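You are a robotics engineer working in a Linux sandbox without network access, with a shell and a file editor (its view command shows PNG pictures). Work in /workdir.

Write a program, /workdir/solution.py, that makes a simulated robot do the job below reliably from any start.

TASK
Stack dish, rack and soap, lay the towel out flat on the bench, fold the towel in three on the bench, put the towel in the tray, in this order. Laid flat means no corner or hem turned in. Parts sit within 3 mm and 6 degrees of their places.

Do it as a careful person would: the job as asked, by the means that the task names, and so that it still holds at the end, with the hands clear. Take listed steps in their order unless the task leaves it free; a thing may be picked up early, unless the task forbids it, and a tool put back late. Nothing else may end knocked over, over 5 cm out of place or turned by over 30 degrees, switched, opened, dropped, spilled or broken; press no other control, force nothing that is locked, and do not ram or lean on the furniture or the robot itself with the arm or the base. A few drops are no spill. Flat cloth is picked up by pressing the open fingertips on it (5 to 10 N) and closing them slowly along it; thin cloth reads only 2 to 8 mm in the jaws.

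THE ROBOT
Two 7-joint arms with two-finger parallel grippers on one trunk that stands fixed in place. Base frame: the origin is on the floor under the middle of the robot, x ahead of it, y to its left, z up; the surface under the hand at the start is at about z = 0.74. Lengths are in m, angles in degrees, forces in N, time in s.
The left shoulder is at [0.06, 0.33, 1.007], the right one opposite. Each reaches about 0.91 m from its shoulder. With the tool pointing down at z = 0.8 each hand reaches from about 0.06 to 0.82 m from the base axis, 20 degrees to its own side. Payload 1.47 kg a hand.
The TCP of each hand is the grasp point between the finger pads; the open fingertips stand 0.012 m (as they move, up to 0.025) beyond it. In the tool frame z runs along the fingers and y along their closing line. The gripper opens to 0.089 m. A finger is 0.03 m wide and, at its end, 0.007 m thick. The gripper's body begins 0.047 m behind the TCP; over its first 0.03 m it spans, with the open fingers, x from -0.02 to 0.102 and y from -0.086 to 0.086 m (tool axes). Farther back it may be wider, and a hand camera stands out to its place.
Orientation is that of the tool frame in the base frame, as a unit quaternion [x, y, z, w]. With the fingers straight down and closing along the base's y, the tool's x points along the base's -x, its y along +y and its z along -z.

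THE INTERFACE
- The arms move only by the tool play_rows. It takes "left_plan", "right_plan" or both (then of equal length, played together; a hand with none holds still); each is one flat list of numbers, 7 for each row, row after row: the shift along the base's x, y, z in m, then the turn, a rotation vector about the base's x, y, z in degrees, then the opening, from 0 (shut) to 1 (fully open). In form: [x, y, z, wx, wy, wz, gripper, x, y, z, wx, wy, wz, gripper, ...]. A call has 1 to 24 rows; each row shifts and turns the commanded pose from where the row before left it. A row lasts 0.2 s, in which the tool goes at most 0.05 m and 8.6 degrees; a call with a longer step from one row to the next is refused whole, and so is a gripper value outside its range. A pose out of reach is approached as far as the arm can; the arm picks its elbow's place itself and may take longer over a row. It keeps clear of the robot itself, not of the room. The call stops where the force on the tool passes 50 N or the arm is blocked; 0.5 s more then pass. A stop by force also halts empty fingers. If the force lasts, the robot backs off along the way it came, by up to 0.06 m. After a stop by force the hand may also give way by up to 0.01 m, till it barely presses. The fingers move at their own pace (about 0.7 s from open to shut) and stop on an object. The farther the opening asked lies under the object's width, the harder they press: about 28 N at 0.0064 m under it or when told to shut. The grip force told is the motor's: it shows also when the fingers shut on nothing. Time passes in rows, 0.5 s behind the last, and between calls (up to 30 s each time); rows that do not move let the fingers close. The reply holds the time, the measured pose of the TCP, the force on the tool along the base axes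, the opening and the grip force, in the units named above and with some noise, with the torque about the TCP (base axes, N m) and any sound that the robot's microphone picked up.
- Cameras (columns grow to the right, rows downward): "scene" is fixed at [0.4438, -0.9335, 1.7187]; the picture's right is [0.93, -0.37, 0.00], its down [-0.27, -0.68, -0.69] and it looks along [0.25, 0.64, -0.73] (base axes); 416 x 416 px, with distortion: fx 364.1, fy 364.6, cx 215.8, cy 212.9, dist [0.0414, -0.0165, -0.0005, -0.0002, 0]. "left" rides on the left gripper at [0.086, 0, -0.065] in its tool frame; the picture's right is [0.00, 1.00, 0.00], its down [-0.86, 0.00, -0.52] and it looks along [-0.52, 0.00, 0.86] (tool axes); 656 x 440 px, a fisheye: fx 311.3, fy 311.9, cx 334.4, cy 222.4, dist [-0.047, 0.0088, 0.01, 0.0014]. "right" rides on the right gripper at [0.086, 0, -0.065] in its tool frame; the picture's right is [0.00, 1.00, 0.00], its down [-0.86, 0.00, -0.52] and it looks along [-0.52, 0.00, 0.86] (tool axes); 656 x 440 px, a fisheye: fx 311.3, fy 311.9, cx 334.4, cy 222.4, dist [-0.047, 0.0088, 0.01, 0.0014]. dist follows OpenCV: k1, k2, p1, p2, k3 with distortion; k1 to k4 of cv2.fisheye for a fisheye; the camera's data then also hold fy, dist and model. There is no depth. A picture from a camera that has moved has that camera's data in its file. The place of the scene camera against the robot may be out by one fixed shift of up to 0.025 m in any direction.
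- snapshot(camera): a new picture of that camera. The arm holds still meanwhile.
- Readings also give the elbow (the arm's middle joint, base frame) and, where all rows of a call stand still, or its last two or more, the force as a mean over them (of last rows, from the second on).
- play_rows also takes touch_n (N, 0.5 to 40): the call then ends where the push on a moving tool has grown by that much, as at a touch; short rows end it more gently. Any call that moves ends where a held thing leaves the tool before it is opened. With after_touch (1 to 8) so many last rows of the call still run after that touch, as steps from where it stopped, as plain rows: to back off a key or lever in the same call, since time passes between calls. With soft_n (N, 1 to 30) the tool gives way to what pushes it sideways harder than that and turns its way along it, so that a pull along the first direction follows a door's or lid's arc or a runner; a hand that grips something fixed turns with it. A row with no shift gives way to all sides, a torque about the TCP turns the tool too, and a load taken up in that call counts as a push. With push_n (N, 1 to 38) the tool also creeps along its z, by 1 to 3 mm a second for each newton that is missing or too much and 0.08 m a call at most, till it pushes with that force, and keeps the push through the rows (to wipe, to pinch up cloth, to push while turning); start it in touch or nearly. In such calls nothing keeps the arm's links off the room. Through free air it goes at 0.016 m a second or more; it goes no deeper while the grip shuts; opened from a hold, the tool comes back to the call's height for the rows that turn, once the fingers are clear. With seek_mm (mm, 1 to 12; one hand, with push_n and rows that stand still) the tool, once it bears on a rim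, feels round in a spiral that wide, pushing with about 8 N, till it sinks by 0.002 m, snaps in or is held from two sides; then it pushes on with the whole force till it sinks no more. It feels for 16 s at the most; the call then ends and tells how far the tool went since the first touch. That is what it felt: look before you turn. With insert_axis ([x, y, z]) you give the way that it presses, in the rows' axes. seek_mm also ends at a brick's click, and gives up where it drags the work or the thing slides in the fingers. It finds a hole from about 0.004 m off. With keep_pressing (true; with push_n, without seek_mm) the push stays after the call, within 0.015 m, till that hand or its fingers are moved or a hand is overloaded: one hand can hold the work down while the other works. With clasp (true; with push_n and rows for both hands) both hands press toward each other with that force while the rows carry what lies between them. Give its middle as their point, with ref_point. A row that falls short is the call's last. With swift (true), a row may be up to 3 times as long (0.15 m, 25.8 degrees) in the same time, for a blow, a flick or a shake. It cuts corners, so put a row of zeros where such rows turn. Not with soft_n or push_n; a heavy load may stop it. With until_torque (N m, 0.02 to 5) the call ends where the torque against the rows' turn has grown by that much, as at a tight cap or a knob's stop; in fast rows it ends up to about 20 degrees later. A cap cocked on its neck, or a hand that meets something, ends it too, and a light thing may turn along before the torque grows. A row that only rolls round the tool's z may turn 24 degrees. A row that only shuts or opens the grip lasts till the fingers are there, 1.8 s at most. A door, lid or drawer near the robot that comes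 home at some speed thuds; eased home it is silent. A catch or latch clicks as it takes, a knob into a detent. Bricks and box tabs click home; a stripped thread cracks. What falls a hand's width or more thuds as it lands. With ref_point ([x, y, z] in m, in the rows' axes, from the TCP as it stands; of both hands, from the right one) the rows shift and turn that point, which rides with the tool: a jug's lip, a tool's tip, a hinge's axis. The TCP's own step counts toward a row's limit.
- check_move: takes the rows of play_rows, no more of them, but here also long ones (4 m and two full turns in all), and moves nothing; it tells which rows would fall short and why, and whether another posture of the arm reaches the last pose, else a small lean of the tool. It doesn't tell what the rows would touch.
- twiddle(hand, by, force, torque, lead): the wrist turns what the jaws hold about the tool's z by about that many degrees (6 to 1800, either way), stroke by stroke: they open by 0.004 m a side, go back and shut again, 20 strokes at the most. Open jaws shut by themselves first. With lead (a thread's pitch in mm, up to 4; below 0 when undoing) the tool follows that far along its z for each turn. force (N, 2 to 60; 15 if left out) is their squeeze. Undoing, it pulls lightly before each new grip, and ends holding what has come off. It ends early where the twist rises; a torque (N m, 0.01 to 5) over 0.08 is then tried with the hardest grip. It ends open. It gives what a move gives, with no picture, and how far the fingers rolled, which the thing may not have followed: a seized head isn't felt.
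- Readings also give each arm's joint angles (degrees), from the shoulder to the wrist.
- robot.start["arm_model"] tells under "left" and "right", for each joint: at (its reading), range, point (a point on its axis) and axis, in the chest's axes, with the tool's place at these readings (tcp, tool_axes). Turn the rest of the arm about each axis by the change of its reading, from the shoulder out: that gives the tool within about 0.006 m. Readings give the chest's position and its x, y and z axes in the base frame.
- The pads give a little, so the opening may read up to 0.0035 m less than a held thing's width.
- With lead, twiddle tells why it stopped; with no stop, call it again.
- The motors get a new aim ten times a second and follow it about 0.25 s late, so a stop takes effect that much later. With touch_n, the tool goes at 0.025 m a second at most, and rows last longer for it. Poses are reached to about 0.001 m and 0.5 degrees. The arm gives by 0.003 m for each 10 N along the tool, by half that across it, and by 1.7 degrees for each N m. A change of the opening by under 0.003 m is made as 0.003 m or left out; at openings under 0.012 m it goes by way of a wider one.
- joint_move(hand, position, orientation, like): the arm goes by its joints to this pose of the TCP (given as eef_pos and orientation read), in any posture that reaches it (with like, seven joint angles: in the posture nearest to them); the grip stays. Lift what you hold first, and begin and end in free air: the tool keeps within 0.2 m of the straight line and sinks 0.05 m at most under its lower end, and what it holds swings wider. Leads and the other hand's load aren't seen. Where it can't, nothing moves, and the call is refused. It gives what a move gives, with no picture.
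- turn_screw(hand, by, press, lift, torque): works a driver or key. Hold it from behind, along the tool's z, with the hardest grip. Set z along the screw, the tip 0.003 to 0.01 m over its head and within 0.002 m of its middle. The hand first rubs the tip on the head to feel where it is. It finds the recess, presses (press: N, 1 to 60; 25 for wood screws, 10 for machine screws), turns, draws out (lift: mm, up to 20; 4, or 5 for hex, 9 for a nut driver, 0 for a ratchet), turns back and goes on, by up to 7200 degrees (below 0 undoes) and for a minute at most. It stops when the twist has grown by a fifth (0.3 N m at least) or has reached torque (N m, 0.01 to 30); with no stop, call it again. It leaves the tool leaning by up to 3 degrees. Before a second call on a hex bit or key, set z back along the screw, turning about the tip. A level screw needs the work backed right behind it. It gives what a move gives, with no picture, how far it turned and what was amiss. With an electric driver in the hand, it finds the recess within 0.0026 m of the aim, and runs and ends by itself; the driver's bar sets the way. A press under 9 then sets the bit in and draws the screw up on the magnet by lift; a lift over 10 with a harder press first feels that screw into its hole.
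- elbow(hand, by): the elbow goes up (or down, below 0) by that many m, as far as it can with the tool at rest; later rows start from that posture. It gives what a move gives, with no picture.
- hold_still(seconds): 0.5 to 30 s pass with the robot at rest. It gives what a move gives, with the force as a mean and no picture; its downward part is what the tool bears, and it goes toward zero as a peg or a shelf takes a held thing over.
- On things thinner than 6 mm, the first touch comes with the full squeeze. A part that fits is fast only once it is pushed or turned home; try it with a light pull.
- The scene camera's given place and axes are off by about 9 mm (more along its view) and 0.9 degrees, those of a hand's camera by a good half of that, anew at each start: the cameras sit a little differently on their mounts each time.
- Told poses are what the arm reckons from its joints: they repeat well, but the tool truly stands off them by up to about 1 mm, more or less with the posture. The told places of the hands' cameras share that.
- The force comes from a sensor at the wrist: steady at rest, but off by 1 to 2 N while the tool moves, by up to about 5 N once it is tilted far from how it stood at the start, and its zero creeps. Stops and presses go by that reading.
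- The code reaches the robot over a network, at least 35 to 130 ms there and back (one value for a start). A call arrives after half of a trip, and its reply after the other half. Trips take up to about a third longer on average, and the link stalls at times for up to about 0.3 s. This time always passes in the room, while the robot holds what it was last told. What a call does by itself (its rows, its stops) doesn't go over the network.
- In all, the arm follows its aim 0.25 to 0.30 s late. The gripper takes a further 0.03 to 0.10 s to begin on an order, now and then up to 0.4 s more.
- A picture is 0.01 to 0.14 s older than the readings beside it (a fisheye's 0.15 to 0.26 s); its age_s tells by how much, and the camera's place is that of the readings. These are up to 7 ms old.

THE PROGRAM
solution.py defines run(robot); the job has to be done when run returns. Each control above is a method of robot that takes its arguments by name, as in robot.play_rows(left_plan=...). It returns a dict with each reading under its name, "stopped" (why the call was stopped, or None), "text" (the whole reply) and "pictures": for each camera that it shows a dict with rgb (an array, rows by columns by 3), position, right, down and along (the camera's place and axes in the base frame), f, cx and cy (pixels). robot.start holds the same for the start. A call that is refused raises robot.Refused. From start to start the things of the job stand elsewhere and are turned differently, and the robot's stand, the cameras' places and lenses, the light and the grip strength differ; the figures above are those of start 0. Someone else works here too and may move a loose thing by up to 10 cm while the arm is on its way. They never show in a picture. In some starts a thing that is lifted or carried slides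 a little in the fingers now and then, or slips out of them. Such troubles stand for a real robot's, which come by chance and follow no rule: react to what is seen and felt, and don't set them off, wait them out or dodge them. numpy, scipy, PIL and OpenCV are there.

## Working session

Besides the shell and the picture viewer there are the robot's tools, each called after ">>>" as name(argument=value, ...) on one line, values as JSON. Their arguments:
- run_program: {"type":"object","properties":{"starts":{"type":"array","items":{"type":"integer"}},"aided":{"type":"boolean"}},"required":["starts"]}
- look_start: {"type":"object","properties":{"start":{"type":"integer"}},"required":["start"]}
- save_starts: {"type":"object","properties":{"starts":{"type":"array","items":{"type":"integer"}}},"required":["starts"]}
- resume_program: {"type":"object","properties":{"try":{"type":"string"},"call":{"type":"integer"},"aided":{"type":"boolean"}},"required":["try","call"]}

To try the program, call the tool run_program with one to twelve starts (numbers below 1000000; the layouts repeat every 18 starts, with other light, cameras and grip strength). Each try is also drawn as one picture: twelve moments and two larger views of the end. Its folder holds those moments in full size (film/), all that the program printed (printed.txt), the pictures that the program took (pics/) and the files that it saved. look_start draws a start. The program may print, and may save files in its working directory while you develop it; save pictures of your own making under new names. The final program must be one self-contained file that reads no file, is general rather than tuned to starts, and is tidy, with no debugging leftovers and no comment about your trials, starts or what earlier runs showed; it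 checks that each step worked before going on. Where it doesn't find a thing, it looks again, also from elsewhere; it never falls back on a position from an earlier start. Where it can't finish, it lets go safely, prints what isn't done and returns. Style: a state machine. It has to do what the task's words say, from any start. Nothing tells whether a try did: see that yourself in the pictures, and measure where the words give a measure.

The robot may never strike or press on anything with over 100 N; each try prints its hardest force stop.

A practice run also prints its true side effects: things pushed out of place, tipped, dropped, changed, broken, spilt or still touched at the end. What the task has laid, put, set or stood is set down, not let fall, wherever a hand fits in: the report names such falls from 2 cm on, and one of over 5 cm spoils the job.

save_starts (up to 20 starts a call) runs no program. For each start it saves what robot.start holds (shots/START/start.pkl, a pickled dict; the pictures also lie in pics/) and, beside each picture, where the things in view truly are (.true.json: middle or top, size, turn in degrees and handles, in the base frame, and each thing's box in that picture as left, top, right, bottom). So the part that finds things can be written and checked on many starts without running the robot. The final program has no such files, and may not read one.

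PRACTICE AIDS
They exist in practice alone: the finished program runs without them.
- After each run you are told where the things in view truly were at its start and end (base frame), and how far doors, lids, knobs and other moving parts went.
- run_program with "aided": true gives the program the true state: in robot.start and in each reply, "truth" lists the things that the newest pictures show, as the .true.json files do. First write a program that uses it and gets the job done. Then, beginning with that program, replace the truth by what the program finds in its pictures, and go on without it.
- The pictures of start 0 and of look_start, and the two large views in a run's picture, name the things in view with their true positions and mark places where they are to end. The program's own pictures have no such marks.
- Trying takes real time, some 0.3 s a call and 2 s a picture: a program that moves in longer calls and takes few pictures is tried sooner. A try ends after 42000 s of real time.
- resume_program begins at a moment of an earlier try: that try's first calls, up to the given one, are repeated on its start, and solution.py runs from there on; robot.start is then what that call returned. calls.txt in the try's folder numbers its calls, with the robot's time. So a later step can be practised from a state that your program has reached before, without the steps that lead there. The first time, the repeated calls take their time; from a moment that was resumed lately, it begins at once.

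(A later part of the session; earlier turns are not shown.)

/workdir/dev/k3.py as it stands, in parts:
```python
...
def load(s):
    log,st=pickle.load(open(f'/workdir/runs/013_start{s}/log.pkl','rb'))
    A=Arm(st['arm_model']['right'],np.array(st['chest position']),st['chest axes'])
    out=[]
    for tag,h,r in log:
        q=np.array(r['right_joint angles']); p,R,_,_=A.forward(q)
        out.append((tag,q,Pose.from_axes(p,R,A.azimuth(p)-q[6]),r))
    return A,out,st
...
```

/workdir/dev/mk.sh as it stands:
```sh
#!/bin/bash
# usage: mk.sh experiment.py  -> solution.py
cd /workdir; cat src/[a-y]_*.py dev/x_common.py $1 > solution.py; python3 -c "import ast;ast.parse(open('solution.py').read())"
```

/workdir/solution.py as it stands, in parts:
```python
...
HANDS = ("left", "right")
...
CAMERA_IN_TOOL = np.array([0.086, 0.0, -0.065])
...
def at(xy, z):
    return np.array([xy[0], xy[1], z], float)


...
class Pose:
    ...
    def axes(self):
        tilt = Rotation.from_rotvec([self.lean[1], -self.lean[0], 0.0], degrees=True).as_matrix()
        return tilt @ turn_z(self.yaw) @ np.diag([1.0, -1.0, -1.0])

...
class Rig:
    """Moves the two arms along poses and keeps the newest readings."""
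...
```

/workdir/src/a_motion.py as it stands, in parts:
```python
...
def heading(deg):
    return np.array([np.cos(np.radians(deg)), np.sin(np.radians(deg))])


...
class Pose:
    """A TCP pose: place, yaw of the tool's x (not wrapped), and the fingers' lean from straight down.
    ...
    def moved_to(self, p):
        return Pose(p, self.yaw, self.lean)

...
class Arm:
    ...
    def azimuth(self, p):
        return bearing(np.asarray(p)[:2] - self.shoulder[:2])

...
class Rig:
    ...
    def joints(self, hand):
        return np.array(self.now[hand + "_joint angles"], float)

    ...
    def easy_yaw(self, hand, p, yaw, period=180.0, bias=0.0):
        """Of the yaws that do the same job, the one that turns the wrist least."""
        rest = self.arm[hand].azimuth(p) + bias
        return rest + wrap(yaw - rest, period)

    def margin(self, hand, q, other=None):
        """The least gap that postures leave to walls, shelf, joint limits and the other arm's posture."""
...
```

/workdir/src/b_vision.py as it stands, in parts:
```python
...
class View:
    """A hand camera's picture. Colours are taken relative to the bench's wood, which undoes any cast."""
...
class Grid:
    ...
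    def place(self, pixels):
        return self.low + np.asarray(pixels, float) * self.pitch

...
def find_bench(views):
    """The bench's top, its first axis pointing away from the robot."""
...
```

View /workdir/pics/m.png

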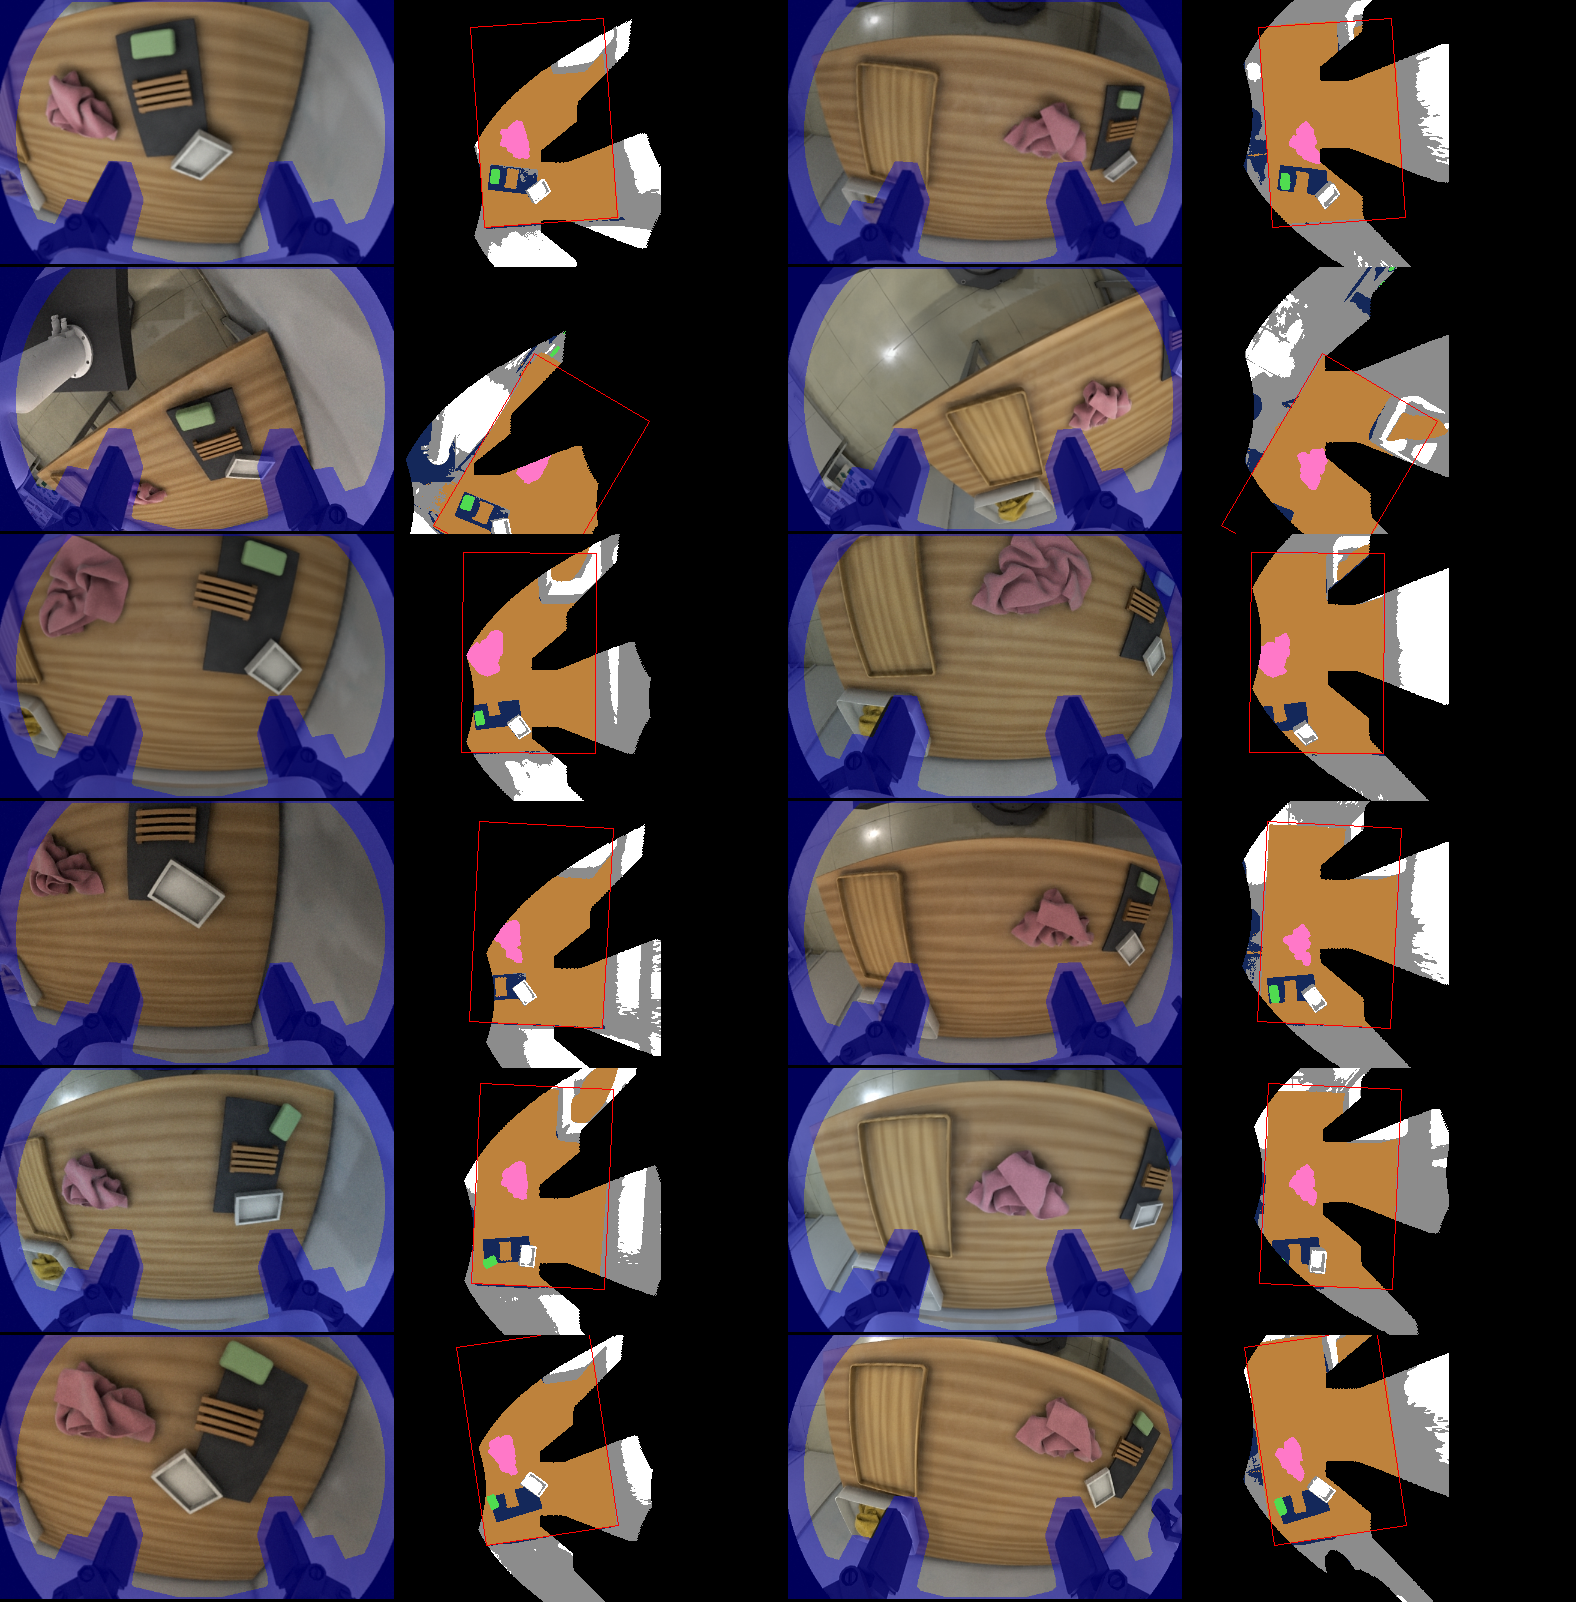

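```bash
cd /workdir && cat > dev/x_common.py <<'EOF'

import time, pickle
T0=time.time(); LOG=[]
np.set_printoptions(precision=4,suppress=True,linewidth=170)
def tell(g,*hands,tag=''):
    l=g.now
    for h in hands:
        print(tag,l['clock'],h,l[h+'_eef_pos'],'F',l[h+'_contact_force'],'open',l[h+'_opening'],l[h+'_finger_force'],'q',[int(v) for v in l[h+'_joint angles']],'gap %.3f'%g.margin(h,g.joints(h)),[x for x in l['text'].split('\n') if 'reach' in x or 'sound' in x or 'stopped' in x and 'as was asked' not in x],int(time.time()-T0))
def shot(g,h,tag=''):
    r=g.robot.snapshot(camera=h)
    LOG.append(dict(hand=h,tag=tag,now={k:v for k,v in g.now.items() if k not in('pictures','truth','arm_model')},picture={k:v for k,v in r['pictures'][h].items() if k!='rgb'},truth=r.get('truth')))
    pickle.dump(LOG,open('log.pkl','wb'))
    return r
def thing(r,name):
    return next((t for t in r.get('truth',[]) if name in t['name']),None)
def above(c,height,yaw,lean=31):
    P=Pose([0,0,0],yaw,heading(yaw)*lean)
    return P.moved_to(at(c,BENCH_Z+height)-P.axes@CAMERA_IN_TOOL)
EOF
cat > dev/e8.py <<'EOF'
def run(robot):
    g=Rig(robot)
    g.bench=find_bench([View(g,h,robot.start['pictures'][h],np.zeros(6)) for h in HANDS])
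    g.go('right',Pose([0.42,-0.3,1.05]),settle=1); tell(g,'right'); r=shot(g,'right','home')
    c=np.array(thing(robot.start,'board')['centre'][:2])
    az=g.arm['left'].azimuth(c)
    for k,(hh,yaw,lean) in enumerate(((0.38,az+80,20),(0.30,az,15),(0.26,az-50,0),(0.24,az+120,25))):
        try:
            g.go('left',above(c-(heading(yaw)*0.1*(lean==0)*-0.3),hh,yaw,lean),settle=1); tell(g,'left'); r0=shot(g,'left','cal%d'%k)
            if k==0: r=r0
        except Trouble as e: print('trouble',e)
    for n in ('dish','rack','green'):
        t=thing(r,n); p=np.array(t['centre'][:2])
        for k,(hh,lean) in enumerate(((0.2,20),(0.19,0))):
            yaw=g.easy_yaw('left',p,t['yaw'],bias=25)
            P=above(p,hh,yaw,lean) if lean else Pose(at(p,0.84),yaw)
            try:
                g.go('left',P,settle=1); tell(g,'left'); shot(g,'left',n+str(k))
            except Trouble as e: print('trouble',e)
    t=thing(robot.start,'tray') or thing(r,'tray')
    c=g.bench.place([-0.18,-0.31])
    g.go('right',above(c,0.4,g.arm['right'].azimuth(c)-80,25),settle=1); tell(g,'right'); shot(g,'right','tray')
EOF
dev/mk.sh dev/e8.py; python3 - <<'EOF'
import pickle,cv2,numpy as np
d=pickle.load(open('/workdir/shots/0/start.pkl','rb')); a=d['pictures']['left']['rgb']; b=cv2.imread('/workdir/shots/0/pics/000_left.png')[...,::-1]
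print(type(a),np.asarray(a).dtype,np.abs(np.asarray(a).astype(int)-b).max(), b[300,330])
EOF
```

```text
<class 'numpy.ndarray'> uint8 0 [131 110  82]
```

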